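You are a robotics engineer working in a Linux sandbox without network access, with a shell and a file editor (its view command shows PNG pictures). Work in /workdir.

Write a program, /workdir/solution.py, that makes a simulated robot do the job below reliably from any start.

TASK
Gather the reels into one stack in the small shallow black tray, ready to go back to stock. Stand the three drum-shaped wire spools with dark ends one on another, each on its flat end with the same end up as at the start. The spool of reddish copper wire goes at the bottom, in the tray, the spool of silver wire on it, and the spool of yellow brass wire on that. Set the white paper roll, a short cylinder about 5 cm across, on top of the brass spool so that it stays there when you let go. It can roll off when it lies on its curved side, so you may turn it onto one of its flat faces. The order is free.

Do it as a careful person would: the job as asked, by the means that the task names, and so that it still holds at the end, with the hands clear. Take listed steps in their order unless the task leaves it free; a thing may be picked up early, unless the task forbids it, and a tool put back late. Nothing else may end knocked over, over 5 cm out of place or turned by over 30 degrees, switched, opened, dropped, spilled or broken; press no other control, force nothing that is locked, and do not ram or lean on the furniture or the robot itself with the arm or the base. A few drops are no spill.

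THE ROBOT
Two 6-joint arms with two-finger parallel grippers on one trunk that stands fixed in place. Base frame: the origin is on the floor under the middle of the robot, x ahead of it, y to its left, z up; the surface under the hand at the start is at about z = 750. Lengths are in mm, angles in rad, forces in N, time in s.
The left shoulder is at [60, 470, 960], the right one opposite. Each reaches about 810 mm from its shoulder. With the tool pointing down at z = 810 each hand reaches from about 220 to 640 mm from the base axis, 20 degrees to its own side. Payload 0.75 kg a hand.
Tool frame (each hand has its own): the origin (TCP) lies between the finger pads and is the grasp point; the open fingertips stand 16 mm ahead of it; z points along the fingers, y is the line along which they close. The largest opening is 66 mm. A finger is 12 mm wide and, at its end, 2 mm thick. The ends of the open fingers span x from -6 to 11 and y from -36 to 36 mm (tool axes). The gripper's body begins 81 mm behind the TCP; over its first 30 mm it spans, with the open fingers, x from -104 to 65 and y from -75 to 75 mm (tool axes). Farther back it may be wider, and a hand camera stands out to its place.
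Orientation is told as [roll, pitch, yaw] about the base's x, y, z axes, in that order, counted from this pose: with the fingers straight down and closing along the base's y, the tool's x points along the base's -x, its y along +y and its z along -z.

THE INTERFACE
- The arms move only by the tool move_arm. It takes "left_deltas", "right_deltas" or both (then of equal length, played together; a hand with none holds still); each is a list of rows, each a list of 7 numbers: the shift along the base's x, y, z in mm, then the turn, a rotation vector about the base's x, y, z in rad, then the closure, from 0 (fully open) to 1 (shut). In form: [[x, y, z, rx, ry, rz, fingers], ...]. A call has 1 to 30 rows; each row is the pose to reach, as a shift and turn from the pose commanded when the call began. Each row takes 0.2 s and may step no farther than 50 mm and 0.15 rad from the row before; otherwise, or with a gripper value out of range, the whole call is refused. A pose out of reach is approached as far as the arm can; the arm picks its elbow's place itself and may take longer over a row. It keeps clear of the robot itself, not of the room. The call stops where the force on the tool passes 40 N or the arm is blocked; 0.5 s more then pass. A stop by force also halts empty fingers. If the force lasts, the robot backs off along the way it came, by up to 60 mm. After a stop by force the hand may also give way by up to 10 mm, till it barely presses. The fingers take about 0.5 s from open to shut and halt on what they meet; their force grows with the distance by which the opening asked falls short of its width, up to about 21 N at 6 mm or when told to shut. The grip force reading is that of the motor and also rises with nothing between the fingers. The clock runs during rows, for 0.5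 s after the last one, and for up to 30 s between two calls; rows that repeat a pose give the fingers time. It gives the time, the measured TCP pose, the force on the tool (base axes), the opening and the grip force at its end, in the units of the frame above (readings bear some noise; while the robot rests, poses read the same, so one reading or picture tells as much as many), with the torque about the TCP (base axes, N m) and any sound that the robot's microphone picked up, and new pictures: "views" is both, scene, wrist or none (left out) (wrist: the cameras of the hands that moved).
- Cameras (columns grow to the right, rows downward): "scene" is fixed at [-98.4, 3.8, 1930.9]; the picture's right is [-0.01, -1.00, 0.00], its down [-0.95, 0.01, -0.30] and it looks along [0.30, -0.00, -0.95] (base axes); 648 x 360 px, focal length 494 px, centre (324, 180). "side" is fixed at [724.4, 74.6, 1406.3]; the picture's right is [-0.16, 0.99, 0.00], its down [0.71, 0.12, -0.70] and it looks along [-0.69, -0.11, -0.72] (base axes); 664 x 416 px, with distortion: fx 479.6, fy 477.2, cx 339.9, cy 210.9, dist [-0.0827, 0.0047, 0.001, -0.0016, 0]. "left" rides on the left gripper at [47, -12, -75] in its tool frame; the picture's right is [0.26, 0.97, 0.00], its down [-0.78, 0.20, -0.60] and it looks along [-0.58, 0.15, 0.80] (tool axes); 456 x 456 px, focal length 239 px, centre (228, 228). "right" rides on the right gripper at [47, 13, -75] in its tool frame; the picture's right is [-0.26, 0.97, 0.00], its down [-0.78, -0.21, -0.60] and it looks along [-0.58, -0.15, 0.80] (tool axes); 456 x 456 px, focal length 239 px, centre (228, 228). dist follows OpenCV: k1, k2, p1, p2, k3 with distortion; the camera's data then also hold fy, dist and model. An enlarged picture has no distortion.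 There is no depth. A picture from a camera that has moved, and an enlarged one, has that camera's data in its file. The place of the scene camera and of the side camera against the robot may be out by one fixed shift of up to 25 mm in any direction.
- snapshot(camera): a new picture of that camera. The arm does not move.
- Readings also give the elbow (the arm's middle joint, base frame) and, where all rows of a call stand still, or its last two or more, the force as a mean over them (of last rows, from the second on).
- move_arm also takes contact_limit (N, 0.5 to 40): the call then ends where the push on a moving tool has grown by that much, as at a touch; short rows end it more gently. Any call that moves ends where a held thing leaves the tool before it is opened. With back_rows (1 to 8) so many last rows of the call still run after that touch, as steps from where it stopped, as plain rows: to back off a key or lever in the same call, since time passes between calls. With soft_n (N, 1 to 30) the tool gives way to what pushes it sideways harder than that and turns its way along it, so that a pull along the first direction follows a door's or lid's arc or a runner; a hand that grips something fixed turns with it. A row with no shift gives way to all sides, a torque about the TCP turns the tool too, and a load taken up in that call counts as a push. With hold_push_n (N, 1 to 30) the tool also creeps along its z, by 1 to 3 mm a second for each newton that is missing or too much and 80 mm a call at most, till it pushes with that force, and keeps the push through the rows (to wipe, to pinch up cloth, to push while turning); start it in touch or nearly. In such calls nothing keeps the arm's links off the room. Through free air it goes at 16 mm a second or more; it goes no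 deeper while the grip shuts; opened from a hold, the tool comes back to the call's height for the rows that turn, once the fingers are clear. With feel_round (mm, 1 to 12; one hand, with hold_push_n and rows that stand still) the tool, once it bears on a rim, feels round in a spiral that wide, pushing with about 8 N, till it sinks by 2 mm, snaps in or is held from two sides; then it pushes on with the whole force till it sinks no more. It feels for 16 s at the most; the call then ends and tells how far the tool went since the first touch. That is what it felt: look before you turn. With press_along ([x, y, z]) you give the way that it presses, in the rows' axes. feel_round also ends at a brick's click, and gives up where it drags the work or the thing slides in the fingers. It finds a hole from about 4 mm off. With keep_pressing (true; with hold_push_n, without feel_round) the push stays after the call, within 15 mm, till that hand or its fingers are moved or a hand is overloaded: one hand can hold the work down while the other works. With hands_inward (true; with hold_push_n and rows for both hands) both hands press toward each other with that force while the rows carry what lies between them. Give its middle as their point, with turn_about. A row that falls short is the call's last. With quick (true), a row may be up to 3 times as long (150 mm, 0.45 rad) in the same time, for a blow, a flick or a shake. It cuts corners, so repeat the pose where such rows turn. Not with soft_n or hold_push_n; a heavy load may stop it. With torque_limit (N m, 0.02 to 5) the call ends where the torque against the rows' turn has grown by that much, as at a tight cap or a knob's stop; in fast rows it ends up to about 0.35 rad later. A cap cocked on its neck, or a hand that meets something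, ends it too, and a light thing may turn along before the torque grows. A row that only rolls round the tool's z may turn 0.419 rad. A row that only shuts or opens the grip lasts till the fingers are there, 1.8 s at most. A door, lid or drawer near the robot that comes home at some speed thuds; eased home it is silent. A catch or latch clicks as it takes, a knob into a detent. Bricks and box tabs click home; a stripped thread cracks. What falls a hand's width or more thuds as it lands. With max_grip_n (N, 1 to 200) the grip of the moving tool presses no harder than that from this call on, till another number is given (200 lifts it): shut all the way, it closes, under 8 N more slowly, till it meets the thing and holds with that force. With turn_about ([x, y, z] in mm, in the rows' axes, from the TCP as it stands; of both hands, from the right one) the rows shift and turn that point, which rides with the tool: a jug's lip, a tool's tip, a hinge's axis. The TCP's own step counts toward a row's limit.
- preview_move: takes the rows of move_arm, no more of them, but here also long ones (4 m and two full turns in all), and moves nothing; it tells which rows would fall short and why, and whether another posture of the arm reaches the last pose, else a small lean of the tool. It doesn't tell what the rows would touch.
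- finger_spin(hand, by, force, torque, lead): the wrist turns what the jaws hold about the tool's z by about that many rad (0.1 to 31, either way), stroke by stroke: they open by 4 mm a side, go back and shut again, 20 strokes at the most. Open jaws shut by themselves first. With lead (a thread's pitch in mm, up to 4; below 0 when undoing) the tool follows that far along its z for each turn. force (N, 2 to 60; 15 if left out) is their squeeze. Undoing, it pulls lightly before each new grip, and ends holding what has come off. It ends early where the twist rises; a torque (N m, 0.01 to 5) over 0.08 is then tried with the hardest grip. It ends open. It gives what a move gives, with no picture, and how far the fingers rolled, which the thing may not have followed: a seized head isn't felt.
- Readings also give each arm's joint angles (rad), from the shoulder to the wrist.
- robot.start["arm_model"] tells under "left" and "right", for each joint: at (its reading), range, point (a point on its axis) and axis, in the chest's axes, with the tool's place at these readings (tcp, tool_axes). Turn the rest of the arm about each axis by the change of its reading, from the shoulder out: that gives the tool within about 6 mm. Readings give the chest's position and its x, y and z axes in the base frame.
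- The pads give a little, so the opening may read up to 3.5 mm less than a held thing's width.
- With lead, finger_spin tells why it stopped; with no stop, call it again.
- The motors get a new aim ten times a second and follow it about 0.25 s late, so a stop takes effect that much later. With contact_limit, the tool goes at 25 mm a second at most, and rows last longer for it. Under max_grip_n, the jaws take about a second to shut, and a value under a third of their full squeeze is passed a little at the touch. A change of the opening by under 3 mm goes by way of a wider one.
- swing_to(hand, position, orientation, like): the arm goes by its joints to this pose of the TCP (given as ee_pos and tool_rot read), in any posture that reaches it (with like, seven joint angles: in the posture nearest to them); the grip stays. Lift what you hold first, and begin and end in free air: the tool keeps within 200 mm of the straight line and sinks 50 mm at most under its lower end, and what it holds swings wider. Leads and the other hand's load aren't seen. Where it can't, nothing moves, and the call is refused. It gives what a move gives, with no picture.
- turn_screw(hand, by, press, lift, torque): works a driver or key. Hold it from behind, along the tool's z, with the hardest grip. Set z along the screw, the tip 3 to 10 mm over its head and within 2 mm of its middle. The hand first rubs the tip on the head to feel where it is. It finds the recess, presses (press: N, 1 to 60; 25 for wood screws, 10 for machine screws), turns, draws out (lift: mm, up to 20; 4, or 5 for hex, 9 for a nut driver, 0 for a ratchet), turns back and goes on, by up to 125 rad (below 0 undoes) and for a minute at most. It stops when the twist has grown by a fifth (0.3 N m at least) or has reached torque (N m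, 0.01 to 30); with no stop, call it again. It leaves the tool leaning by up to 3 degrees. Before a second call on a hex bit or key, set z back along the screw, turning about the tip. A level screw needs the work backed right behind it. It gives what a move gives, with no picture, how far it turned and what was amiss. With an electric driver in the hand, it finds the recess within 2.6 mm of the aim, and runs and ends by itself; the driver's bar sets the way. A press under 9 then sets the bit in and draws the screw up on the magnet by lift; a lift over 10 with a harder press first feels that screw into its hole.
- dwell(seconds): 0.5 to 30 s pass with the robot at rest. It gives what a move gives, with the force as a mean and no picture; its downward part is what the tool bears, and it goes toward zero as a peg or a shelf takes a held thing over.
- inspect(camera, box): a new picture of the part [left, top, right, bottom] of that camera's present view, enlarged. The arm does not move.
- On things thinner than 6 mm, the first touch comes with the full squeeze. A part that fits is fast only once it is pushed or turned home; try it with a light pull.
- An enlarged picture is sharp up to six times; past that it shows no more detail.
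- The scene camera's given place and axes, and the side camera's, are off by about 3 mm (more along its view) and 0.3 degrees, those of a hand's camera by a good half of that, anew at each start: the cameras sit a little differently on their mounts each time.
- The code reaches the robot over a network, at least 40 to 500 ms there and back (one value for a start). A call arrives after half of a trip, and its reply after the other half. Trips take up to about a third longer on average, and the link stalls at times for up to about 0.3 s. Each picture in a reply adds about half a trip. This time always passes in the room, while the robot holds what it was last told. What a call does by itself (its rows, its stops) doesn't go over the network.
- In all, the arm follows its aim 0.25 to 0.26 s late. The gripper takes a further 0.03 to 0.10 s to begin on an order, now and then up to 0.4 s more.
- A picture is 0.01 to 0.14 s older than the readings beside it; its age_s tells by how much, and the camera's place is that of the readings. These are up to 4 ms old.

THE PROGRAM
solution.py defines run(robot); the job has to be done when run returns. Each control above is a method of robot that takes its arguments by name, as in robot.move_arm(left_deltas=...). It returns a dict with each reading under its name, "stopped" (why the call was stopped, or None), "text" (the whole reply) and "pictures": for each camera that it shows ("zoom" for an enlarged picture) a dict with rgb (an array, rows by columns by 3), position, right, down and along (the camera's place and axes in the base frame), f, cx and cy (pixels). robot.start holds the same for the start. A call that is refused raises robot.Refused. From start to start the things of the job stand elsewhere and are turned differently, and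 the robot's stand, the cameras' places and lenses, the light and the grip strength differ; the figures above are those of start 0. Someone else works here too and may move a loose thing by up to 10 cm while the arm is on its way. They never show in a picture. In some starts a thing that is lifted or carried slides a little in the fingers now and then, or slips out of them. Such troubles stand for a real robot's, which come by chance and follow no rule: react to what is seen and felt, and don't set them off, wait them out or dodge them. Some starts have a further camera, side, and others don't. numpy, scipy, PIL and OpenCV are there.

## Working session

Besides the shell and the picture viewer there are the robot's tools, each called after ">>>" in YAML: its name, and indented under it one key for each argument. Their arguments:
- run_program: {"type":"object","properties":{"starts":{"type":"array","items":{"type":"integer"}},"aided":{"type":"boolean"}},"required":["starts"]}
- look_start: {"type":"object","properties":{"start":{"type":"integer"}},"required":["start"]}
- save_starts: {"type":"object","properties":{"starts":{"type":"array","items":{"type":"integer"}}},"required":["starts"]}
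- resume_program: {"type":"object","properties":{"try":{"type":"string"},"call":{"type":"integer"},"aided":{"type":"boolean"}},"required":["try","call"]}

Start 0 reads:
time_s: 0.0
left_ee_pos: [264.3, 119.8, 1073.6]
left_tool_rot: [0.01, 0.005, -0.002]
left_force: [0.3, -0.2, 0.6]
left_torque: [0.03, -0.02, -0.03]
left_finger_gap: 66.1
left_grip_force: 0.1
left_joint angles: [1.042, 0.169, 0.0, 1.309, 0.0, 1.676, 1.04]
left_elbow: [115.1, 376.1, 1246.0]
right_ee_pos: [327.7, -133.8, 989.3]
right_tool_rot: [-0.009, 0.005, 0.002]
right_force: [0.9, 0.8, 0.7]
right_torque: [-0.05, 0.03, -0.01]
right_finger_gap: 66.1
right_grip_force: 0.0
right_joint angles: [0.899, 0.262, 0.0, 1.461, 0.0, 1.429, 0.897]
right_elbow: [144.0, -364.1, 1233.8]
chest position: [0.2, -0.0, 959.9]
chest axes: [[1.0, 0.0, 0.0], [0.0, 1.0, 0.0], [0.0, 0.0, 1.0]]
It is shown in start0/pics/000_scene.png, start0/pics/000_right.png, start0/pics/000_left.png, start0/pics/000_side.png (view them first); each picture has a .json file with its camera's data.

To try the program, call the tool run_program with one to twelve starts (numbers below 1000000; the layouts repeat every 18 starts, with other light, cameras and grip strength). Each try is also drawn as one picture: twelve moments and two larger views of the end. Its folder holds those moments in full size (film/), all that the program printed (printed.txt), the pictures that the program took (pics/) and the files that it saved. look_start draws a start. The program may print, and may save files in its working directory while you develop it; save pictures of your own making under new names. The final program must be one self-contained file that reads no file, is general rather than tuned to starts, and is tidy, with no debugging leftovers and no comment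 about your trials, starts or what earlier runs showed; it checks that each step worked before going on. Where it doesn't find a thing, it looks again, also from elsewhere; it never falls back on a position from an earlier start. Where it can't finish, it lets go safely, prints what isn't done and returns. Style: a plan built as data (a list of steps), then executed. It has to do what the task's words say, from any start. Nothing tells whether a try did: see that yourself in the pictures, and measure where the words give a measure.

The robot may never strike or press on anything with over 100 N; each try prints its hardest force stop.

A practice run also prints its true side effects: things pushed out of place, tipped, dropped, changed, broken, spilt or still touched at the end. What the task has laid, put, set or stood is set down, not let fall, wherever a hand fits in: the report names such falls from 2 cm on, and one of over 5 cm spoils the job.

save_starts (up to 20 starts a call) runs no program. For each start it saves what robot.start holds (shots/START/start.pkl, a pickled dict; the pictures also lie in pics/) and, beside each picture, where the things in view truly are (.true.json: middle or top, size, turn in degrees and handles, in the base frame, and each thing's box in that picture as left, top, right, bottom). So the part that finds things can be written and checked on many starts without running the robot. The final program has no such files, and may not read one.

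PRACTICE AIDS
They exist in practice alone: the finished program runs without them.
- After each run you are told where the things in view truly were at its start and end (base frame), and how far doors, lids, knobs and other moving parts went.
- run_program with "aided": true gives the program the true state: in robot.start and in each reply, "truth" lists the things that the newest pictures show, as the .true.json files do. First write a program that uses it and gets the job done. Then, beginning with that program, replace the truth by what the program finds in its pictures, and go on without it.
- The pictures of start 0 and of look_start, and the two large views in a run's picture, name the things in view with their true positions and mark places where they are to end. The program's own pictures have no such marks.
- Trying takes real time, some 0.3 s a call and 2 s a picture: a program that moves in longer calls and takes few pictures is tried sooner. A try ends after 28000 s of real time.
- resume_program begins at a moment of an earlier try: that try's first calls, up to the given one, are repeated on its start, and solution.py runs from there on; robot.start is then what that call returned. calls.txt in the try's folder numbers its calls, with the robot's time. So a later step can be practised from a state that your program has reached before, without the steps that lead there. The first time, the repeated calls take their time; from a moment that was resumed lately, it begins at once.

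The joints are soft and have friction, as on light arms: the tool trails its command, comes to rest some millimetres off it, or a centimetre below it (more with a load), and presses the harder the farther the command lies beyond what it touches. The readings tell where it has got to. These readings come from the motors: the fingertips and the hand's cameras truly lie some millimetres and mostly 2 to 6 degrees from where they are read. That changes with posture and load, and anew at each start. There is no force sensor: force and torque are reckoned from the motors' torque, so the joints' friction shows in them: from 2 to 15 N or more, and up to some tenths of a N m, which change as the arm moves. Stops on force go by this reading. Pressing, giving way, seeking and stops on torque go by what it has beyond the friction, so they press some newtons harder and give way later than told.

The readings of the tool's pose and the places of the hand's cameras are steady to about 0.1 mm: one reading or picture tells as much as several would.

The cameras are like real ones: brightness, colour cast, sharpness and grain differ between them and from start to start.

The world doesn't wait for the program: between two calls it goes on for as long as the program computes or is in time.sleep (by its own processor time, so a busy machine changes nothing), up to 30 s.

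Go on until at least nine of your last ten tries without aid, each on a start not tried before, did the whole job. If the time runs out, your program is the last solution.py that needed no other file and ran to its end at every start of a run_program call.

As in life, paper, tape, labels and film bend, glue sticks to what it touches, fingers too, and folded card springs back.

```bash
cd /workdir; ls -laR . | head -50; cat start0/pics/*.json; python3 -c "import sys, numpy, scipy, cv2, PIL; print(sys.version, numpy.__version__, scipy.__version__, cv2.__version__, PIL.__version__)"; nproc; free -g
```

```text
.:
total 16
drwxr-xr-x  4 agent agent 4096 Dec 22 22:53 .
drwxr-xr-x 22 root  root  4096 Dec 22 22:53 ..
drwxr-xr-x  2 agent agent 4096 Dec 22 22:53 pics
drwxr-xr-x  3 agent agent 4096 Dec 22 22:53 start0

./pics:
total 8
drwxr-xr-x 2 agent agent 4096 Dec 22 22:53 .
drwxr-xr-x 4 agent agent 4096 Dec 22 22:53 ..

./start0:
total 12
drwxr-xr-x 3 agent agent 4096 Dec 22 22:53 .
drwxr-xr-x 4 agent agent 4096 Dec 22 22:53 ..
drwxr-xr-x 2 agent agent 4096 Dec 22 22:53 pics

./start0/pics:
total 1360
drwxr-xr-x 2 agent agent   4096 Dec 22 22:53 .
drwxr-xr-x 3 agent agent   4096 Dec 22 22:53 ..
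-rw-r--r-- 1 agent agent    196 Jan  1  1970 000_left.json
-rw-r--r-- 1 agent agent 298896 Jan  1  1970 000_left.png
-rw-r--r-- 1 agent agent    199 Jan  1  1970 000_right.json
-rw-r--r-- 1 agent agent 312743 Jan  1  1970 000_right.png
-rw-r--r-- 1 agent agent    190 Jan  1  1970 000_scene.json
-rw-r--r-- 1 agent agent 392714 Jan  1  1970 000_scene.png
-rw-r--r-- 1 agent agent    271 Jan  1  1970 000_side.json
-rw-r--r-- 1 agent agent 359260 Jan  1  1970 000_side.png
{"position": [216.8, 106.7, 1150.4], "right": [-0.2537, 0.9672, 0.0122], "down": [0.7802, 0.1972, 0.5937], "along": [0.5718, 0.1601, -0.8046], "f": 239.1, "cx": 228.0, "cy": 228.0, "age_s": 0.051}{"position": [281.9, -120.4, 1065.9], "right": [0.2545, 0.9671, -0.0099], "down": [0.7796, -0.1992, 0.5937], "along": [0.5722, -0.1587, -0.8046], "f": 239.1, "cx": 228.0, "cy": 228.0, "age_s": 0.042}{"position": [-98.4, 3.8, 1930.9], "right": [-0.0087, -1.0, 0.0], "down": [-0.9526, 0.0083, -0.304], "along": [0.304, -0.0027, -0.9527], "f": 494.5, "cx": 324.0, "cy": 180.0, "age_s": 0.055}{"position": [724.4, 74.6, 1406.3], "right": [-0.1605, 0.987, 0.0], "down": [0.7075, 0.115, -0.6973], "along": [-0.6882, -0.1119, -0.7168], "f": 479.6, "cx": 339.9, "cy": 210.9, "fy": 477.2, "dist": [-0.0827, 0.0047, 0.001, -0.0016, 0], "model": "radial", "age_s": 0.041}3.13.15 (main, Aug  5 2026, 12:25:43) [GCC 15.3.0] 2.3.5 1.16.1 4.12.0 12.3.0
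2
               total        used        free      shared  buff/cache   available
Mem:               3           0           3           0           0           3
Swap:              0           0           0
```

View /workdir/start0/pics/000_scene.png

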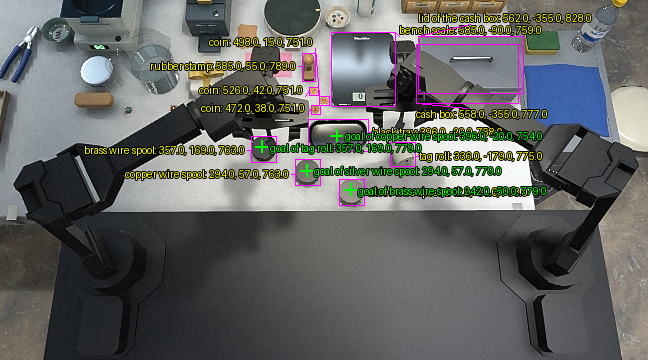

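View /workdir/start0/pics/000_side.png

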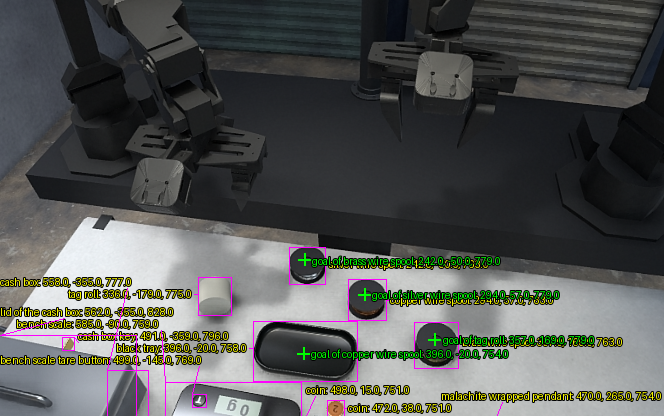

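View /workdir/start0/pics/000_left.png

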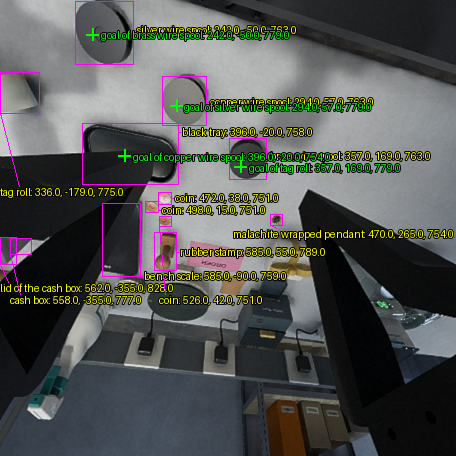

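View /workdir/start0/pics/000_right.png

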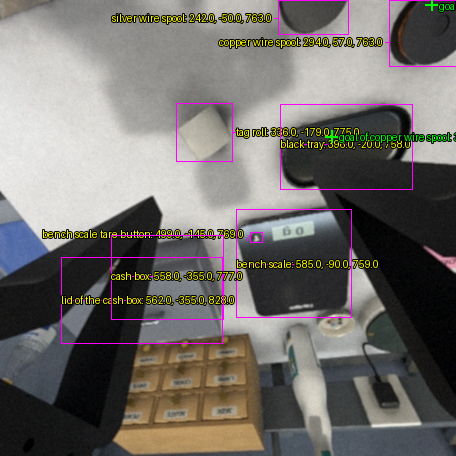

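>>> save_starts:
  starts: [0,1,2,3,4,5,6,7,8,9,10,11,12,13,14,15,16,17]

```text
shots/0: start.pkl, pics/000_scene.true.json, pics/000_right.true.json, pics/000_left.true.json, pics/000_side.true.json
shots/1: start.pkl, pics/000_scene.true.json, pics/000_right.true.json, pics/000_left.true.json, pics/000_side.true.json
shots/2: start.pkl, pics/000_scene.true.json, pics/000_right.true.json, pics/000_left.true.json, pics/000_side.true.json
shots/3: start.pkl, pics/000_scene.true.json, pics/000_right.true.json, pics/000_left.true.json, pics/000_side.true.json
shots/4: start.pkl, pics/000_scene.true.json, pics/000_right.true.json, pics/000_left.true.json, pics/000_side.true.json
shots/5: start.pkl, pics/000_scene.true.json, pics/000_right.true.json, pics/000_left.true.json, pics/000_side.true.json
shots/6: start.pkl, pics/000_scene.true.json, pics/000_right.true.json, pics/000_left.true.json, pics/000_side.true.json
shots/7: start.pkl, pics/000_scene.true.json, pics/000_right.true.json, pics/000_left.true.json, pics/000_side.true.json
shots/8: start.pkl, pics/000_scene.true.json, pics/000_right.true.json, pics/000_left.true.json, pics/000_side.true.json
shots/9: start.pkl, pics/000_scene.true.json, pics/000_right.true.json, pics/000_left.true.json, pics/000_side.true.json
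shots/10: start.pkl, pics/000_scene.true.json, pics/000_right.true.json, pics/000_left.true.json, pics/000_side.true.json
shots/11: start.pkl, pics/000_scene.true.json, pics/000_right.true.json, pics/000_left.true.json, pics/000_side.true.json
shots/12: start.pkl, pics/000_scene.true.json, pics/000_right.true.json, pics/000_left.true.json, pics/000_side.true.json
shots/13: start.pkl, pics/000_scene.true.json, pics/000_right.true.json, pics/000_left.true.json, pics/000_side.true.json
shots/14: start.pkl, pics/000_scene.true.json, pics/000_right.true.json, pics/000_left.true.json, pics/000_side.true.json
shots/15: start.pkl, pics/000_scene.true.json, pics/000_right.true.json, pics/000_left.true.json, pics/000_side.true.json
shots/16: start.pkl, pics/000_scene.true.json, pics/000_right.true.json, pics/000_left.true.json, pics/000_side.true.json
shots/17: start.pkl, pics/000_scene.true.json, pics/000_right.true.json, pics/000_left.true.json, pics/000_side.true.json
```

```bash
cd /workdir; ls shots/0 shots/0/pics; cat shots/0/pics/000_scene.true.json; python3 -c "
import pickle, numpy as np
s=pickle.load(open('shots/0/start.pkl','rb'))
for k,v in s.items():
    if k=='pictures':
        for c,p in v.items(): print(c,{a:(b.shape if a=='rgb' else b) for a,b in p.items()})
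    else: print(k,':',v)
"
```

```text
shots/0:
pics
start.pkl

shots/0/pics:
000_left.json
000_left.png
000_left.true.json
000_right.json
000_right.png
000_right.true.json
000_scene.json
000_scene.png
000_scene.true.json
000_side.json
000_side.png
000_side.true.json
{"time_s": 0.0, "things": [{"name": "copper wire spool", "centre": [294.0, 57.0, 763.0], "size": [60.0, 60.0, 26.0], "yaw": 128.0, "tilt": 0, "foot_top_z": [750.0, 776.0], "box": [295, 159, 320, 185]}, {"name": "black tray", "top": [396.0, -20.0, 754.0], "size": [144.0, 74.0], "yaw": -89.0}, {"name": "silver wire spool", "centre": [242.0, -50.0, 763.0], "size": [60.0, 60.0, 26.0], "yaw": -133.0, "tilt": 0, "foot_top_z": [750.0, 776.0], "box": [339, 179, 364, 205]}, {"name": "brass wire spool", "centre": [357.0, 169.0, 763.0], "size": [60.0, 60.0, 26.0], "yaw": 148.0, "tilt": 0, "foot_top_z": [750.0, 776.0], "box": [251, 136, 276, 162]}, {"name": "tag roll", "centre": [336.0, -179.0, 775.0], "size": [40.0, 50.0, 50.0], "yaw": -160.0, "tilt": 0, "foot_top_z": [750.0, 800.0], "box": [390, 142, 415, 166]}, {"name": "black tray", "centre": [396.0, -20.0, 758.0], "size": [150.0, 80.0, 16.0], "yaw": -89.0, "tilt": 0, "foot_top_z": [750.0, 766.0], "box": [308, 119, 368, 151]}, {"name": "bench scale tare button", "centre": [499.0, -145.0, 769.0], "handles": [[499.0, -145.0, 771.0]], "moves": "slides", "axis": [0.0, 0.0, -1.0], "now": -0.0, "shut_open": [0.0, 2.0]}, {"name": "coin", "centre": [472.0, 38.0, 751.0], "size": [24.0, 24.0, 2.0], "yaw": -90.0, "tilt": 0, "foot_top_z": [750.0, 752.0], "box": [311, 105, 320, 114]}, {"name": "coin", "centre": [498.0, 15.0, 751.0], "size": [24.0, 24.0, 2.0], "yaw": -20.0, "tilt": 0, "foot_top_z": [750.0, 752.0], "box": [319, 96, 329, 105]}, {"name": "cash box key", "centre": [491.0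, -359.0, 796.0], "handles": [[466.0, -355.0, 789.0]], "moves": "turns", "axis": [1.0, 0.0, 0.0], "pivot": [488.0, -355.0, 789.0], "now": 0.0, "shut_open": [0.0, 90.0]}, {"name": "bench scale", "centre": [585.0, -90.0, 759.0], "size": [170.0, 220.0, 18.0], "yaw": -90.0, "tilt": 0, "foot_top_z": [750.0, 768.0], "box": [331, 32, 395, 106]}, {"name": "lid of the cash box", "centre": [562.0, -355.0, 828.0], "handles": [[563.0, -355.0, 849.0], [484.0, -355.0, 809.0]], "moves": "turns", "axis": [0.0, 1.0, 0.0], "pivot": [639.0, -355.0, 805.0], "now": -0.0, "shut_open": [0.0, 100.0], "box": [418, 36, 523, 93]}, {"name": "coin", "centre": [526.0, 42.0, 751.0], "size": [24.0, 24.0, 2.0], "yaw": 50.0, "tilt": 0, "foot_top_z": [750.0, 752.0], "box": [309, 87, 318, 95]}, {"name": "rubber stamp", "centre": [585.0, 55.0, 789.0], "size": [62.0, 32.0, 78.0], "yaw": 0.0, "tilt": 0, "foot_top_z": [750.0, 828.0], "handles": [[585.0, 55.0, 811.0]], "box": [302, 53, 315, 81]}, {"name": "cash box", "centre": [558.0, -355.0, 777.0], "size": [250.0, 159.0, 55.0], "yaw": -90.0, "tilt": 0, "foot_top_z": [750.0, 805.0], "box": [416, 44, 518, 103]}, {"name": "malachite wrapped pendant", "centre": [470.0, 265.0, 754.0], "size": [27.0, 27.0, 7.0], "yaw": -90.0, "tilt": 0, "foot_top_z": [750.0, 757.0]}]}stopped : None
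text : time_s: 0.0
left_ee_pos: [264.3, 119.8, 1073.6]
left_tool_rot: [0.01, 0.005, -0.002]
left_force: [0.3, -0.2, 0.6]
left_torque: [0.03, -0.02, -0.03]
left_finger_gap: 66.1
left_grip_force: 0.1
left_joint angles: [1.042, 0.169, 0.0, 1.309, 0.0, 1.676, 1.04]
left_elbow: [115.1, 376.1, 1246.0]
right_ee_pos: [327.7, -133.8, 989.3]
right_tool_rot: [-0.009, 0.005, 0.002]
right_force: [0.9, 0.8, 0.7]
right_torque: [-0.05, 0.03, -0.01]
right_finger_gap: 66.1
right_grip_force: 0.0
right_joint angles: [0.899, 0.262, 0.0, 1.461, 0.0, 1.429, 0.897]
right_elbow: [144.0, -364.1, 1233.8]
chest position: [0.2, -0.0, 959.9]
chest axes: [[1.0, 0.0, 0.0], [0.0, 1.0, 0.0], [0.0, 0.0, 1.0]]
time_s : 0.0
left_ee_pos : [264.3, 119.8, 1073.6]
left_tool_rot : [0.01, 0.005, -0.002]
left_force : [0.3, -0.2, 0.6]
left_torque : [0.03, -0.02, -0.03]
left_finger_gap : 66.1
left_grip_force : 0.1
left_joint angles : [1.042, 0.169, 0.0, 1.309, 0.0, 1.676, 1.04]
left_elbow : [115.1, 376.1, 1246.0]
right_ee_pos : [327.7, -133.8, 989.3]
right_tool_rot : [-0.009, 0.005, 0.002]
right_force : [0.9, 0.8, 0.7]
right_torque : [-0.05, 0.03, -0.01]
right_finger_gap : 66.1
right_grip_force : 0.0
right_joint angles : [0.899, 0.262, 0.0, 1.461, 0.0, 1.429, 0.897]
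right_elbow : [144.0, -364.1, 1233.8]
chest position : [0.2, -0.0, 959.9]
chest axes : [[1.0, 0.0, 0.0], [0.0, 1.0, 0.0], [0.0, 0.0, 1.0]]
scene {'position': array([ -98.4,    3.8, 1930.9]), 'right': array([-0.0087, -1.    ,  0.    ]), 'down': array([-0.9526,  0.0083, -0.304 ]), 'along': array([ 0.304 , -0.0027, -0.9527]), 'f': 494.5, 'cx': 324.0, 'cy': 180.0, 'age_s': 0.055, 'rgb': (360, 648, 3)}
right {'position': array([ 281.9, -120.4, 1065.9]), 'right': array([ 0.2545,  0.9671, -0.0099]), 'down': array([ 0.7796, -0.1992,  0.5937]), 'along': array([ 0.5722, -0.1587, -0.8046]), 'f': 239.1, 'cx': 228.0, 'cy': 228.0, 'age_s': 0.042, 'rgb': (456, 456, 3)}
left {'position': array([ 216.8,  106.7, 1150.4]), 'right': array([-0.2537,  0.9672,  0.0122]), 'down': array([0.7802, 0.1972, 0.5937]), 'along': array([ 0.5718,  0.1601, -0.8046]), 'f': 239.1, 'cx': 228.0, 'cy': 228.0, 'age_s': 0.051, 'rgb': (456, 456, 3)}
side {'position': array([ 724.4,   74.6, 1406.3]), 'right': array([-0.1605,  0.987 ,  0.    ]), 'down': array([ 0.7075,  0.115 , -0.6973]), 'along': array([-0.6882, -0.1119, -0.7168]), 'f': 479.6, 'cx': 339.9, 'cy': 210.9, 'fy': 477.2, 'dist': array([-0.0827,  0.0047,  0.001 , -0.0016,  0.    ]), 'model': 'radial', 'age_s': 0.041, 'rgb': (416, 664, 3)}
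arm_model : {'left': {'at': [1.04249, 0.16947, 0.0, 1.309, 0.0, 1.67587, 1.03952], 'range': [[-3.05433, 3.05433], [-1.81514, 1.22173], [0.0, 0.0], [0.03491, 3.10669], [-3.05433, 3.05433], [-1.8326, 2.19911], [-3.05433, 3.05433]], 'point': [[60.0, 470.0, -48.0], [60.0, 470.0, 0.0], [60.0, 470.0, 0.0], [115.1, 375.6, 285.7], [215.5, 203.6, 304.1], [265.7, 117.6, 313.3], [265.0, 118.8, 208.6]], 'axis': [[0.0, 0.0, -1.0], [0.8636, 0.5041, 0.0], [0.0, 0.0, 0.0], [0.8636, 0.5041, 0.0], [-0.502, 0.8599, -0.0922], [0.8636, 0.5041, 0.0], [0.0064, -0.011, 0.9999]], 'slides': [False, False, False, False, False, False, False], 'tcp': [264.5, 119.8, 113.6], 'tool_axes': [[-1.0, 0.002, 0.0056], [0.0021, 0.9999, 0.011], [-0.0056, 0.011, -0.9999]]}, 'right': {'at': [0.89867, 0.26215, 0.0, 1.46049, -0.0007, 1.42908, 0.8964], 'range': [[-3.05433, 3.05433], [-1.81514, 1.22173], [0.0, 0.0], [0.03491, 3.10669], [-3.05433, 3.05433], [-1.8326, 2.19911], [-3.05433, 3.05433]], 'point': [[60.0, -470.0, -48.1], [60.0, -470.0, 0.0], [60.0, -470.0, 0.0], [144.2, -364.1, 274.3], [267.3, -209.4, 244.0], [328.9, -132.1, 228.9], [328.3, -133.0, 124.2]], 'axis': [[0.0, 0.0, 1.0], [-0.7825, 0.6227, 0.0], [0.0, 0.0, 0.0], [-0.7825, 0.6227, 0.0], [0.6155, 0.7735, -0.1513], [-0.7826, 0.6226, -0.0007], [-0.0057, -0.0084, -0.9999]], 'slides': [False, False, False, False, False, False, False], 'tcp': [327.8, -133.8, 29.2], 'tool_axes': [[-1.0, -0.0016, 0.005], [-0.0016, 1.0, -0.0084], [-0.005, -0.0084, -1.0]]}}
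```

```bash
cd /workdir; mkdir -p dev view; cat > dev/summ.py <<'E'
import pickle, json, glob, sys, numpy as np
for s in range(18):
    st=pickle.load(open(f'shots/{s}/start.pkl','rb'))
    th={}
    for f in glob.glob(f'shots/{s}/pics/*.true.json'):
        for t in json.load(open(f))['things']:
            if 'centre' in t: th[(t['name'],tuple(t['centre']))]=t
    print('==',s,list(st['pictures']), st['left_ee_pos'], st['right_ee_pos'], st['chest position'], st['pictures']['scene']['position'], st['pictures']['scene']['f'],st['pictures']['scene']['rgb'].shape, st['pictures']['left']['f'], st['pictures']['left']['rgb'].shape, st['left_finger_gap'])
    for (n,c),t in sorted(th.items()):
        if any(k in n for k in ['spool','roll','tray']): print('   ',n,c,t.get('size'),t.get('yaw'),t.get('tilt'),t.get('foot_top_z'))
    print('    others:',[(n,c) for (n,c),t in sorted(th.items()) if not any(k in n for k in ['spool','roll','tray'])])
E
python3 dev/summ.py
```

```text
== 0 ['scene', 'right', 'left', 'side'] [264.3, 119.8, 1073.6] [327.7, -133.8, 989.3] [0.2, -0.0, 959.9] [ -98.4    3.8 1930.9] 494.5 (360, 648, 3) 239.1 (456, 456, 3) 66.1
    black tray (396.0, -20.0, 758.0) [150.0, 80.0, 16.0] -89.0 0 [750.0, 766.0]
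    brass wire spool (357.0, 169.0, 763.0) [60.0, 60.0, 26.0] 148.0 0 [750.0, 776.0]
    copper wire spool (294.0, 57.0, 763.0) [60.0, 60.0, 26.0] 128.0 0 [750.0, 776.0]
    silver wire spool (242.0, -50.0, 763.0) [60.0, 60.0, 26.0] -133.0 0 [750.0, 776.0]
    tag roll (336.0, -179.0, 775.0) [40.0, 50.0, 50.0] -160.0 0 [750.0, 800.0]
    others: [('bench scale', (585.0, -90.0, 759.0)), ('bench scale tare button', (499.0, -145.0, 769.0)), ('cash box', (558.0, -355.0, 777.0)), ('cash box key', (491.0, -359.0, 796.0)), ('coin', (472.0, 38.0, 751.0)), ('coin', (498.0, 15.0, 751.0)), ('coin', (526.0, 42.0, 751.0)), ('lid of the cash box', (562.0, -355.0, 828.0)), ('malachite wrapped pendant', (470.0, 265.0, 754.0)), ('rubber stamp', (585.0, 55.0, 789.0))]
== 1 ['scene', 'right', 'left', 'side'] [343.3, 87.8, 987.3] [328.0, -133.8, 991.0] [0.1, 0.1, 960.1] [  15.7  -51.5 1644.4] 453.8 (360, 648, 3) 239.1 (456, 456, 3) 66.1
    black tray (393.0, -23.0, 758.0) [150.0, 80.0, 16.0] -93.0 0 [750.0, 766.0]
    brass wire spool (317.0, 156.0, 763.0) [60.0, 60.0, 26.0] -117.0 0 [750.0, 776.0]
    copper wire spool (220.0, -8.0, 763.0) [60.0, 60.0, 26.0] 102.0 0 [750.0, 776.0]
    silver wire spool (279.0, -104.0, 763.0) [60.0, 60.0, 26.0] 35.0 0 [750.0, 776.0]
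    tag roll (306.0, -332.0, 775.0) [40.0, 50.0, 50.0] 130.0 0 [750.0, 800.0]
    others: [('bench scale', (585.0, -140.0, 759.0)), ('bench scale tare button', (499.0, -195.0, 769.0)), ('box lid', (545.0, 265.0, 797.0)), ('coin', (472.0, -12.0, 751.0)), ('coin', (498.0, -35.0, 751.0)), ('coin', (526.0, -8.0, 751.0)), ('gift box', (545.0, 265.0, 773.0)), ('malachite wrapped pendant', (470.0, 215.0, 754.0)), ('order card', (605.0, 115.0, 751.0)), ('rubber stamp', (585.0, 5.0, 789.0))]
== 2 ['scene', 'right', 'left', 'side'] [405.2, 259.4, 1018.5] [287.0, -41.3, 1060.9] [0.1, -0.2, 959.9] [ -24.3  122.8 1600.3] 494.5 (360, 648, 3) 239.1 (456, 456, 3) 66.0
    black tray (385.0, 30.0, 758.0) [150.0, 80.0, 16.0] 86.0 0 [750.0, 766.0]
    brass wire spool (335.0, 239.0, 763.0) [60.0, 60.0, 26.0] -56.0 0 [750.0, 776.0]
    copper wire spool (252.0, 67.0, 763.0) [60.0, 60.0, 26.0] -48.0 0 [750.0, 776.0]
    silver wire spool (273.0, -104.0, 763.0) [60.0, 60.0, 26.0] 119.0 0 [750.0, 776.0]
    tag roll (376.0, -126.0, 775.0) [40.0, 50.0, 50.0] 91.0 0 [750.0, 800.0]
    others: [('box lid', (545.0, 315.0, 797.0)), ('coin', (472.0, 38.0, 751.0)), ('garnet wrapped pendant', (476.0, 409.0, 754.0)), ('gift box', (545.0, 315.0, 773.0)), ('malachite wrapped pendant', (470.0, 265.0, 754.0)), ('order card', (605.0, 165.0, 751.0)), ('print key of the tag printer', (710.0, 297.0, 831.0)), ('rose quartz wrapped pendant', (470.0, 380.0, 754.0)), ('rubber stamp', (585.0, 55.0, 789.0)), ('water jug', (560.0, 465.0, 822.0))]
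== 3 ['scene', 'right', 'left', 'side'] [445.8, 261.7, 977.5] [268.6, -109.7, 1075.1] [0.1, 0.0, 960.1] [ -98.1 -164.1 1666.9] 452.7 (360, 648, 3) 239.1 (456, 456, 3) 66.0
    brass wire spool (371.0, 215.0, 763.0) [60.0, 60.0, 26.0] -155.0 0 [750.0, 776.0]
    copper wire spool (245.0, 130.0, 763.0) [60.0, 60.0, 26.0] 153.0 0 [750.0, 776.0]
    silver wire spool (218.0, -99.0, 763.0) [60.0, 60.0, 26.0] 102.0 0 [750.0, 776.0]
    tag roll (287.0, -323.0, 775.0) [40.0, 50.0, 50.0] 22.0 0 [750.0, 800.0]
    others: [('box lid', (545.0, 315.0, 797.0)), ('coin', (472.0, 38.0, 751.0)), ('coin', (526.0, 42.0, 751.0)), ('garnet wrapped pendant', (476.0, 409.0, 754.0)), ('gift box', (545.0, 315.0, 773.0)), ('malachite wrapped pendant', (470.0, 265.0, 754.0)), ('order card', (605.0, 165.0, 751.0)), ('print key of the tag printer', (710.0, 297.0, 831.0)), ('rose quartz wrapped pendant', (470.0, 380.0, 754.0)), ('rubber stamp', (585.0, 55.0, 789.0)), ('water jug', (560.0, 465.0, 822.0))]
== 4 ['scene', 'right', 'left', 'side'] [444.0, 288.1, 1017.1] [282.9, -65.6, 1078.1] [-0.1, -0.1, 960.0] [ 353.1  -11.2 1699.9] 453.2 (360, 648, 3) 239.1 (456, 456, 3) 66.0
    black tray (505.0, 59.0, 758.0) [150.0, 80.0, 16.0] 87.0 0 [750.0, 766.0]
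    brass wire spool (433.0, 285.0, 763.0) [60.0, 60.0, 26.0] 53.0 0 [750.0, 776.0]
    copper wire spool (387.0, 120.0, 763.0) [60.0, 60.0, 26.0] 129.0 0 [750.0, 776.0]
    silver wire spool (343.0, -59.0, 763.0) [60.0, 60.0, 26.0] 73.0 0 [750.0, 776.0]
    tag roll (475.0, -215.0, 775.0) [40.0, 50.0, 50.0] -41.0 0 [750.0, 800.0]
    others: [('box lid', (645.0, 415.0, 797.0)), ('coin', (572.0, 138.0, 751.0)), ('coin', (598.0, 115.0, 751.0)), ('coin', (626.0, 142.0, 751.0)), ('gift box', (645.0, 415.0, 773.0)), ('malachite wrapped pendant', (570.0, 365.0, 754.0)), ('order card', (705.0, 265.0, 751.0)), ('rubber stamp', (685.0, 155.0, 789.0)), ('turntable switch', (759.0, 200.0, 774.0)), ('water jug', (660.0, 565.0, 822.0))]
== 5 ['scene', 'right', 'left', 'side'] [346.7, 69.2, 971.4] [353.3, -224.2, 1001.4] [-0.0, -0.0, 960.0] [ 574.3 -178.7 1604.6] 382.1 (360, 648, 3) 239.1 (456, 456, 3) 66.0
    black tray (454.0, -120.0, 758.0) [150.0, 80.0, 16.0] 92.0 0 [750.0, 766.0]
    brass wire spool (372.0, 96.0, 763.0) [60.0, 60.0, 26.0] 24.0 0 [750.0, 776.0]
    copper wire spool (337.0, -15.0, 763.0) [60.0, 60.0, 26.0] -55.0 0 [750.0, 776.0]
    silver wire spool (313.0, -156.0, 763.0) [60.0, 60.0, 26.0] 63.0 0 [750.0, 776.0]
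    tag roll (455.0, -296.0, 775.0) [40.0, 50.0, 50.0] -69.0 0 [750.0, 800.0]
    others: [('bench scale tare button', (549.0, -195.0, 769.0)), ('box lid', (595.0, 265.0, 797.0)), ('cash box key', (541.0, -409.0, 796.0)), ('coin', (522.0, -12.0, 751.0)), ('coin', (548.0, -35.0, 751.0)), ('coin', (576.0, -8.0, 751.0)), ('gift box', (595.0, 265.0, 773.0)), ('lid of the cash box', (612.0, -405.0, 828.0)), ('malachite wrapped pendant', (520.0, 215.0, 754.0)), ('rubber stamp', (635.0, 5.0, 789.0))]
== 6 ['scene', 'right', 'left', 'side'] [434.8, 359.4, 1058.6] [284.9, -53.9, 1055.8] [-0.0, 0.1, 960.1] [  70.4  226.6 1659.1] 494.5 (360, 648, 3) 239.1 (456, 456, 3) 65.9
    black tray (425.0, 24.0, 758.0) [150.0, 80.0, 16.0] 152.0 0 [750.0, 766.0]
    brass wire spool (406.0, 237.0, 763.0) [60.0, 60.0, 26.0] 163.0 0 [750.0, 776.0]
    copper wire spool (306.0, 214.0, 763.0) [60.0, 60.0, 26.0] 35.0 0 [750.0, 776.0]
    silver wire spool (285.0, -37.0, 763.0) [60.0, 60.0, 26.0] -174.0 0 [750.0, 776.0]
    tag roll (473.0, -113.0, 775.0) [40.0, 50.0, 50.0] -107.0 0 [750.0, 800.0]
    others: [('bench scale tare button', (549.0, -95.0, 769.0)), ('box lid', (595.0, 365.0, 797.0)), ('garnet wrapped pendant', (526.0, 459.0, 754.0)), ('gift box', (595.0, 365.0, 773.0)), ('malachite wrapped pendant', (520.0, 315.0, 754.0)), ('order card', (655.0, 215.0, 751.0)), ('print key of the tag printer', (760.0, 347.0, 831.0)), ('rose quartz wrapped pendant', (520.0, 430.0, 754.0)), ('turquoise wrapped pendant', (522.0, 578.0, 754.0)), ('water jug', (610.0, 515.0, 822.0))]
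== 7 ['scene', 'right', 'left', 'side'] [345.4, 336.4, 978.2] [283.9, -61.6, 1050.3] [-0.0, -0.1, 960.0] [ 340.4  240.7 1668.3] 416.1 (360, 648, 3) 239.1 (456, 456, 3) 65.9
    black tray (376.0, 86.0, 758.0) [150.0, 80.0, 16.0] 115.0 0 [750.0, 766.0]
    brass wire spool (357.0, 235.0, 763.0) [60.0, 60.0, 26.0] -158.0 0 [750.0, 776.0]
    copper wire spool (248.0, 127.0, 763.0) [60.0, 60.0, 26.0] -31.0 0 [750.0, 776.0]
    silver wire spool (227.0, -81.0, 763.0) [60.0, 60.0, 26.0] 53.0 0 [750.0, 776.0]
    tag roll (424.0, -48.0, 775.0) [40.0, 50.0, 50.0] -122.0 0 [750.0, 800.0]
    others: [('bench scale tare button', (499.0, -95.0, 769.0)), ('box lid', (545.0, 365.0, 797.0)), ('coin', (472.0, 88.0, 751.0)), ('coin', (526.0, 92.0, 751.0)), ('garnet wrapped pendant', (476.0, 459.0, 754.0)), ('gift box', (545.0, 365.0, 773.0)), ('malachite wrapped pendant', (470.0, 315.0, 754.0)), ('order card', (605.0, 215.0, 751.0)), ('rose quartz wrapped pendant', (470.0, 430.0, 754.0)), ('water jug', (560.0, 515.0, 822.0))]
== 8 ['scene', 'right', 'left', 'side'] [389.4, 151.1, 975.3] [325.5, -138.7, 1041.2] [0.1, -0.0, 960.0] [  69.4   37.7 1630.3] 451.8 (360, 648, 3) 239.1 (456, 456, 3) 65.9
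    black tray (378.0, -16.0, 758.0) [150.0, 80.0, 16.0] -107.0 0 [750.0, 766.0]
    brass wire spool (340.0, 110.0, 763.0) [60.0, 60.0, 26.0] -90.0 0 [750.0, 776.0]
    copper wire spool (252.0, 92.0, 763.0) [60.0, 60.0, 26.0] -125.0 0 [750.0, 776.0]
    silver wire spool (241.0, -140.0, 763.0) [60.0, 60.0, 26.0] 63.0 0 [750.0, 776.0]
    tag roll (386.0, -252.0, 775.0) [40.0, 50.0, 50.0] -173.0 0 [750.0, 800.0]
    others: [('box lid', (545.0, 265.0, 797.0)), ('coin', (472.0, -12.0, 751.0)), ('coin', (498.0, -35.0, 751.0)), ('coin', (526.0, -8.0, 751.0)), ('garnet wrapped pendant', (476.0, 359.0, 754.0)), ('gift box', (545.0, 265.0, 773.0)), ('malachite wrapped pendant', (470.0, 215.0, 754.0)), ('order card', (605.0, 115.0, 751.0)), ('rose quartz wrapped pendant', (470.0, 330.0, 754.0)), ('rubber stamp', (585.0, 5.0, 789.0))]
== 9 ['scene', 'right', 'left', 'side'] [364.9, 204.7, 1044.0] [274.1, -94.5, 1074.4] [0.1, -0.1, 959.9] [ 187.4   48.  1650.2] 469.0 (360, 648, 3) 239.1 (456, 456, 3) 66.0
    black tray (391.0, 33.0, 758.0) [150.0, 80.0, 16.0] -73.0 0 [750.0, 766.0]
    brass wire spool (294.0, 175.0, 763.0) [60.0, 60.0, 26.0] 153.0 0 [750.0, 776.0]
    copper wire spool (233.0, 89.0, 763.0) [60.0, 60.0, 26.0] 2.0 0 [750.0, 776.0]
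    silver wire spool (222.0, -124.0, 763.0) [60.0, 60.0, 26.0] -40.0 0 [750.0, 776.0]
    tag roll (235.0, -262.0, 775.0) [40.0, 50.0, 50.0] -31.0 0 [750.0, 800.0]
    others: [('bench scale tare button', (499.0, -195.0, 769.0)), ('box lid', (545.0, 265.0, 797.0)), ('coin', (472.0, -12.0, 751.0)), ('coin', (526.0, -8.0, 751.0)), ('garnet wrapped pendant', (476.0, 359.0, 754.0)), ('gift box', (545.0, 265.0, 773.0)), ('malachite wrapped pendant', (470.0, 215.0, 754.0)), ('order card', (605.0, 115.0, 751.0)), ('rose quartz wrapped pendant', (470.0, 330.0, 754.0)), ('water jug', (560.0, 415.0, 822.0))]
== 10 ['scene', 'right', 'left', 'side'] [333.3, 120.9, 1042.4] [367.2, -201.0, 1036.4] [0.0, 0.1, 960.0] [  61.4   92.3 1584.1] 457.2 (360, 648, 3) 239.1 (456, 456, 3) 66.0
    black tray (448.0, -20.0, 758.0) [150.0, 80.0, 16.0] -73.0 0 [750.0, 766.0]
    brass wire spool (408.0, 133.0, 763.0) [60.0, 60.0, 26.0] 171.0 0 [750.0, 776.0]
    copper wire spool (324.0, 27.0, 763.0) [60.0, 60.0, 26.0] -179.0 0 [750.0, 776.0]
    silver wire spool (352.0, -226.0, 763.0) [60.0, 60.0, 26.0] -157.0 0 [750.0, 776.0]
    tag roll (463.0, -216.0, 775.0) [40.0, 50.0, 50.0] 96.0 0 [750.0, 800.0]
    others: [('bench scale', (635.0, -90.0, 759.0)), ('bench scale tare button', (549.0, -145.0, 769.0)), ('cash box', (608.0, -355.0, 777.0)), ('cash box key', (541.0, -359.0, 796.0)), ('coin', (522.0, 38.0, 751.0)), ('coin', (548.0, 15.0, 751.0)), ('coin', (576.0, 42.0, 751.0)), ('lid of the cash box', (612.0, -355.0, 828.0)), ('malachite wrapped pendant', (520.0, 265.0, 754.0)), ('rubber stamp', (635.0, 55.0, 789.0))]
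== 11 ['scene', 'right', 'left', 'side'] [400.8, 221.6, 996.3] [341.0, -95.0, 1028.5] [0.0, -0.0, 960.2] [ 363.4 -333.4 2032. ] 494.5 (360, 648, 3) 239.1 (456, 456, 3) 66.0
    black tray (456.0, 26.0, 758.0) [150.0, 80.0, 16.0] -79.0 0 [750.0, 766.0]
    brass wire spool (411.0, 225.0, 763.0) [60.0, 60.0, 26.0] 90.0 0 [750.0, 776.0]
    copper wire spool (287.0, 97.0, 763.0) [60.0, 60.0, 26.0] 16.0 0 [750.0, 776.0]
    silver wire spool (386.0, -111.0, 763.0) [60.0, 60.0, 26.0] -152.0 0 [750.0, 776.0]
    tag roll (465.0, -302.0, 775.0) [40.0, 50.0, 50.0] -154.0 0 [750.0, 800.0]
    others: [('bench scale tare button', (549.0, -145.0, 769.0)), ('box lid', (595.0, 315.0, 797.0)), ('coin', (522.0, 38.0, 751.0)), ('coin', (548.0, 15.0, 751.0)), ('coin', (576.0, 42.0, 751.0)), ('garnet wrapped pendant', (526.0, 409.0, 754.0)), ('gift box', (595.0, 315.0, 773.0)), ('malachite wrapped pendant', (520.0, 265.0, 754.0)), ('order card', (655.0, 165.0, 751.0)), ('rose quartz wrapped pendant', (520.0, 380.0, 754.0))]
== 12 ['scene', 'right', 'left', 'side'] [269.1, 109.9, 1075.0] [372.7, -188.1, 971.9] [0.0, -0.2, 960.0] [ 415.5 -174.7 1626.2] 377.2 (360, 648, 3) 239.1 (456, 456, 3) 66.0
    black tray (437.0, -63.0, 758.0) [150.0, 80.0, 16.0] -90.0 0 [750.0, 766.0]
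    brass wire spool (379.0, 205.0, 763.0) [60.0, 60.0, 26.0] -142.0 0 [750.0, 776.0]
    copper wire spool (343.0, 11.0, 763.0) [60.0, 60.0, 26.0] -105.0 0 [750.0, 776.0]
    silver wire spool (298.0, -119.0, 763.0) [60.0, 60.0, 26.0] 11.0 0 [750.0, 776.0]
    tag roll (419.0, -206.0, 775.0) [40.0, 50.0, 50.0] -71.0 0 [750.0, 800.0]
    others: [('bench scale', (635.0, -140.0, 759.0)), ('bench scale tare button', (549.0, -195.0, 769.0)), ('cash box', (608.0, -405.0, 777.0)), ('cash box key', (541.0, -409.0, 796.0)), ('coin', (522.0, -12.0, 751.0)), ('coin', (548.0, -35.0, 751.0)), ('coin', (576.0, -8.0, 751.0)), ('lid of the cash box', (612.0, -405.0, 828.0)), ('malachite wrapped pendant', (520.0, 215.0, 754.0)), ('rubber stamp', (635.0, 5.0, 789.0))]
== 13 ['scene', 'right', 'left', 'side'] [342.0, 241.4, 1072.4] [279.6, -75.2, 1064.7] [-0.2, -0.0, 960.0] [ 132.8  118.9 1658.2] 494.5 (360, 648, 3) 239.1 (456, 456, 3) 66.0
    black tray (412.0, -22.0, 758.0) [150.0, 80.0, 16.0] -87.0 0 [750.0, 766.0]
    brass wire spool (386.0, 254.0, 763.0) [60.0, 60.0, 26.0] -123.0 0 [750.0, 776.0]
    copper wire spool (322.0, 147.0, 763.0) [60.0, 60.0, 26.0] 128.0 0 [750.0, 776.0]
    silver wire spool (297.0, -74.0, 763.0) [60.0, 60.0, 26.0] -49.0 0 [750.0, 776.0]
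    tag roll (320.0, -266.0, 775.0) [40.0, 50.0, 50.0] 10.0 0 [750.0, 800.0]
    others: [('bench scale tare button', (549.0, -145.0, 769.0)), ('box lid', (595.0, 315.0, 797.0)), ('coin', (522.0, 38.0, 751.0)), ('coin', (548.0, 15.0, 751.0)), ('coin', (576.0, 42.0, 751.0)), ('garnet wrapped pendant', (526.0, 409.0, 754.0)), ('gift box', (595.0, 315.0, 773.0)), ('malachite wrapped pendant', (520.0, 265.0, 754.0)), ('rose quartz wrapped pendant', (520.0, 380.0, 754.0)), ('water jug', (610.0, 465.0, 822.0))]
== 14 ['scene', 'right', 'left', 'side'] [328.0, 134.2, 1019.9] [396.7, -132.0, 973.4] [-0.0, 0.0, 959.9] [ 121.7  -11.8 1674.3] 464.4 (360, 648, 3) 239.1 (456, 456, 3) 65.9
    black tray (381.0, -53.0, 758.0) [150.0, 80.0, 16.0] -109.0 0 [750.0, 766.0]
    brass wire spool (362.0, 211.0, 763.0) [60.0, 60.0, 26.0] -131.0 0 [750.0, 776.0]
    copper wire spool (309.0, 76.0, 763.0) [60.0, 60.0, 26.0] -84.0 0 [750.0, 776.0]
    silver wire spool (228.0, -120.0, 763.0) [60.0, 60.0, 26.0] 11.0 0 [750.0, 776.0]
    tag roll (296.0, -310.0, 775.0) [40.0, 50.0, 50.0] -96.0 0 [750.0, 800.0]
    others: [('bench scale', (585.0, -90.0, 759.0)), ('bench scale tare button', (499.0, -145.0, 769.0)), ('cash box', (558.0, -355.0, 777.0)), ('cash box key', (491.0, -359.0, 796.0)), ('coin', (472.0, 38.0, 751.0)), ('coin', (498.0, 15.0, 751.0)), ('coin', (526.0, 42.0, 751.0)), ('lid of the cash box', (562.0, -355.0, 828.0)), ('malachite wrapped pendant', (470.0, 265.0, 754.0)), ('rubber stamp', (585.0, 55.0, 789.0))]
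== 15 ['scene', 'right', 'left', 'side'] [314.8, 163.3, 1064.0] [341.0, -93.9, 1007.3] [0.0, -0.1, 959.9] [ -33.8   98.4 1646.9] 494.5 (360, 648, 3) 239.1 (456, 456, 3) 66.1
    black tray (453.0, 19.0, 758.0) [150.0, 80.0, 16.0] 96.0 0 [750.0, 766.0]
    brass wire spool (372.0, 265.0, 763.0) [60.0, 60.0, 26.0] -81.0 0 [750.0, 776.0]
    copper wire spool (301.0, 120.0, 763.0) [60.0, 60.0, 26.0] 39.0 0 [750.0, 776.0]
    silver wire spool (337.0, -92.0, 763.0) [60.0, 60.0, 26.0] 129.0 0 [750.0, 776.0]
    tag roll (431.0, -296.0, 775.0) [40.0, 50.0, 50.0] 102.0 0 [750.0, 800.0]
    others: [('bench scale', (635.0, -90.0, 759.0)), ('bench scale tare button', (549.0, -145.0, 769.0)), ('box lid', (595.0, 315.0, 797.0)), ('cash box key', (541.0, -359.0, 796.0)), ('coin', (522.0, 38.0, 751.0)), ('coin', (548.0, 15.0, 751.0)), ('coin', (576.0, 42.0, 751.0)), ('lid of the cash box', (612.0, -355.0, 828.0)), ('malachite wrapped pendant', (520.0, 265.0, 754.0)), ('rubber stamp', (635.0, 55.0, 789.0))]
== 16 ['scene', 'right', 'left', 'side'] [341.3, 95.2, 1023.1] [328.4, -132.4, 992.3] [-0.0, -0.0, 959.9] [ -21.9  -90.6 1609.1] 481.6 (360, 648, 3) 239.1 (456, 456, 3) 66.0
    black tray (376.0, -23.0, 758.0) [150.0, 80.0, 16.0] 108.0 0 [750.0, 766.0]
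    brass wire spool (288.0, 140.0, 763.0) [60.0, 60.0, 26.0] 172.0 0 [750.0, 776.0]
    copper wire spool (247.0, 21.0, 763.0) [60.0, 60.0, 26.0] 173.0 0 [750.0, 776.0]
    silver wire spool (249.0, -136.0, 763.0) [60.0, 60.0, 26.0] 74.0 0 [750.0, 776.0]
    tag roll (367.0, -255.0, 775.0) [40.0, 50.0, 50.0] 74.0 0 [750.0, 800.0]
    others: [('bench scale', (585.0, -90.0, 759.0)), ('bench scale tare button', (499.0, -145.0, 769.0)), ('box lid', (545.0, 315.0, 797.0)), ('cash box key', (491.0, -359.0, 796.0)), ('coin', (472.0, 38.0, 751.0)), ('coin', (498.0, 15.0, 751.0)), ('coin', (526.0, 42.0, 751.0)), ('lid of the cash box', (562.0, -355.0, 828.0)), ('malachite wrapped pendant', (470.0, 265.0, 754.0)), ('rubber stamp', (585.0, 55.0, 789.0))]
== 17 ['scene', 'right', 'left', 'side'] [371.6, 192.8, 1033.7] [282.5, -64.0, 1031.6] [0.1, 0.1, 960.0] [ -56.1  225.2 1929.2] 494.5 (360, 648, 3) 239.1 (456, 456, 3) 66.0
    black tray (398.0, 31.0, 758.0) [150.0, 80.0, 16.0] 74.0 0 [750.0, 766.0]
    brass wire spool (273.0, 197.0, 763.0) [60.0, 60.0, 26.0] 52.0 0 [750.0, 776.0]
    copper wire spool (244.0, 110.0, 763.0) [60.0, 60.0, 26.0] -88.0 0 [750.0, 776.0]
    silver wire spool (233.0, -60.0, 763.0) [60.0, 60.0, 26.0] 29.0 0 [750.0, 776.0]
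    tag roll (239.0, -277.0, 775.0) [40.0, 50.0, 50.0] 14.0 0 [750.0, 800.0]
    others: [('bench scale tare button', (499.0, -145.0, 769.0)), ('box lid', (545.0, 315.0, 797.0)), ('coin', (472.0, 38.0, 751.0)), ('coin', (498.0, 15.0, 751.0)), ('coin', (526.0, 42.0, 751.0)), ('gift box', (545.0, 315.0, 773.0)), ('malachite wrapped pendant', (470.0, 265.0, 754.0)), ('order card', (605.0, 165.0, 751.0)), ('rose quartz wrapped pendant', (470.0, 380.0, 754.0)), ('rubber stamp', (585.0, 55.0, 789.0))]
```

```bash
cd /workdir; python3 -c "
from PIL import Image
for k in range(3):
    im=Image.new('RGB',(648*2,360*3))
    for i in range(6):
        im.paste(Image.open(f'shots/{k*6+i}/pics/000_scene.png').resize((648,360)),((i%2)*648,(i//2)*360))
    im.save(f'view/scenes{k}.png')
"
```

```text
(no output)
```

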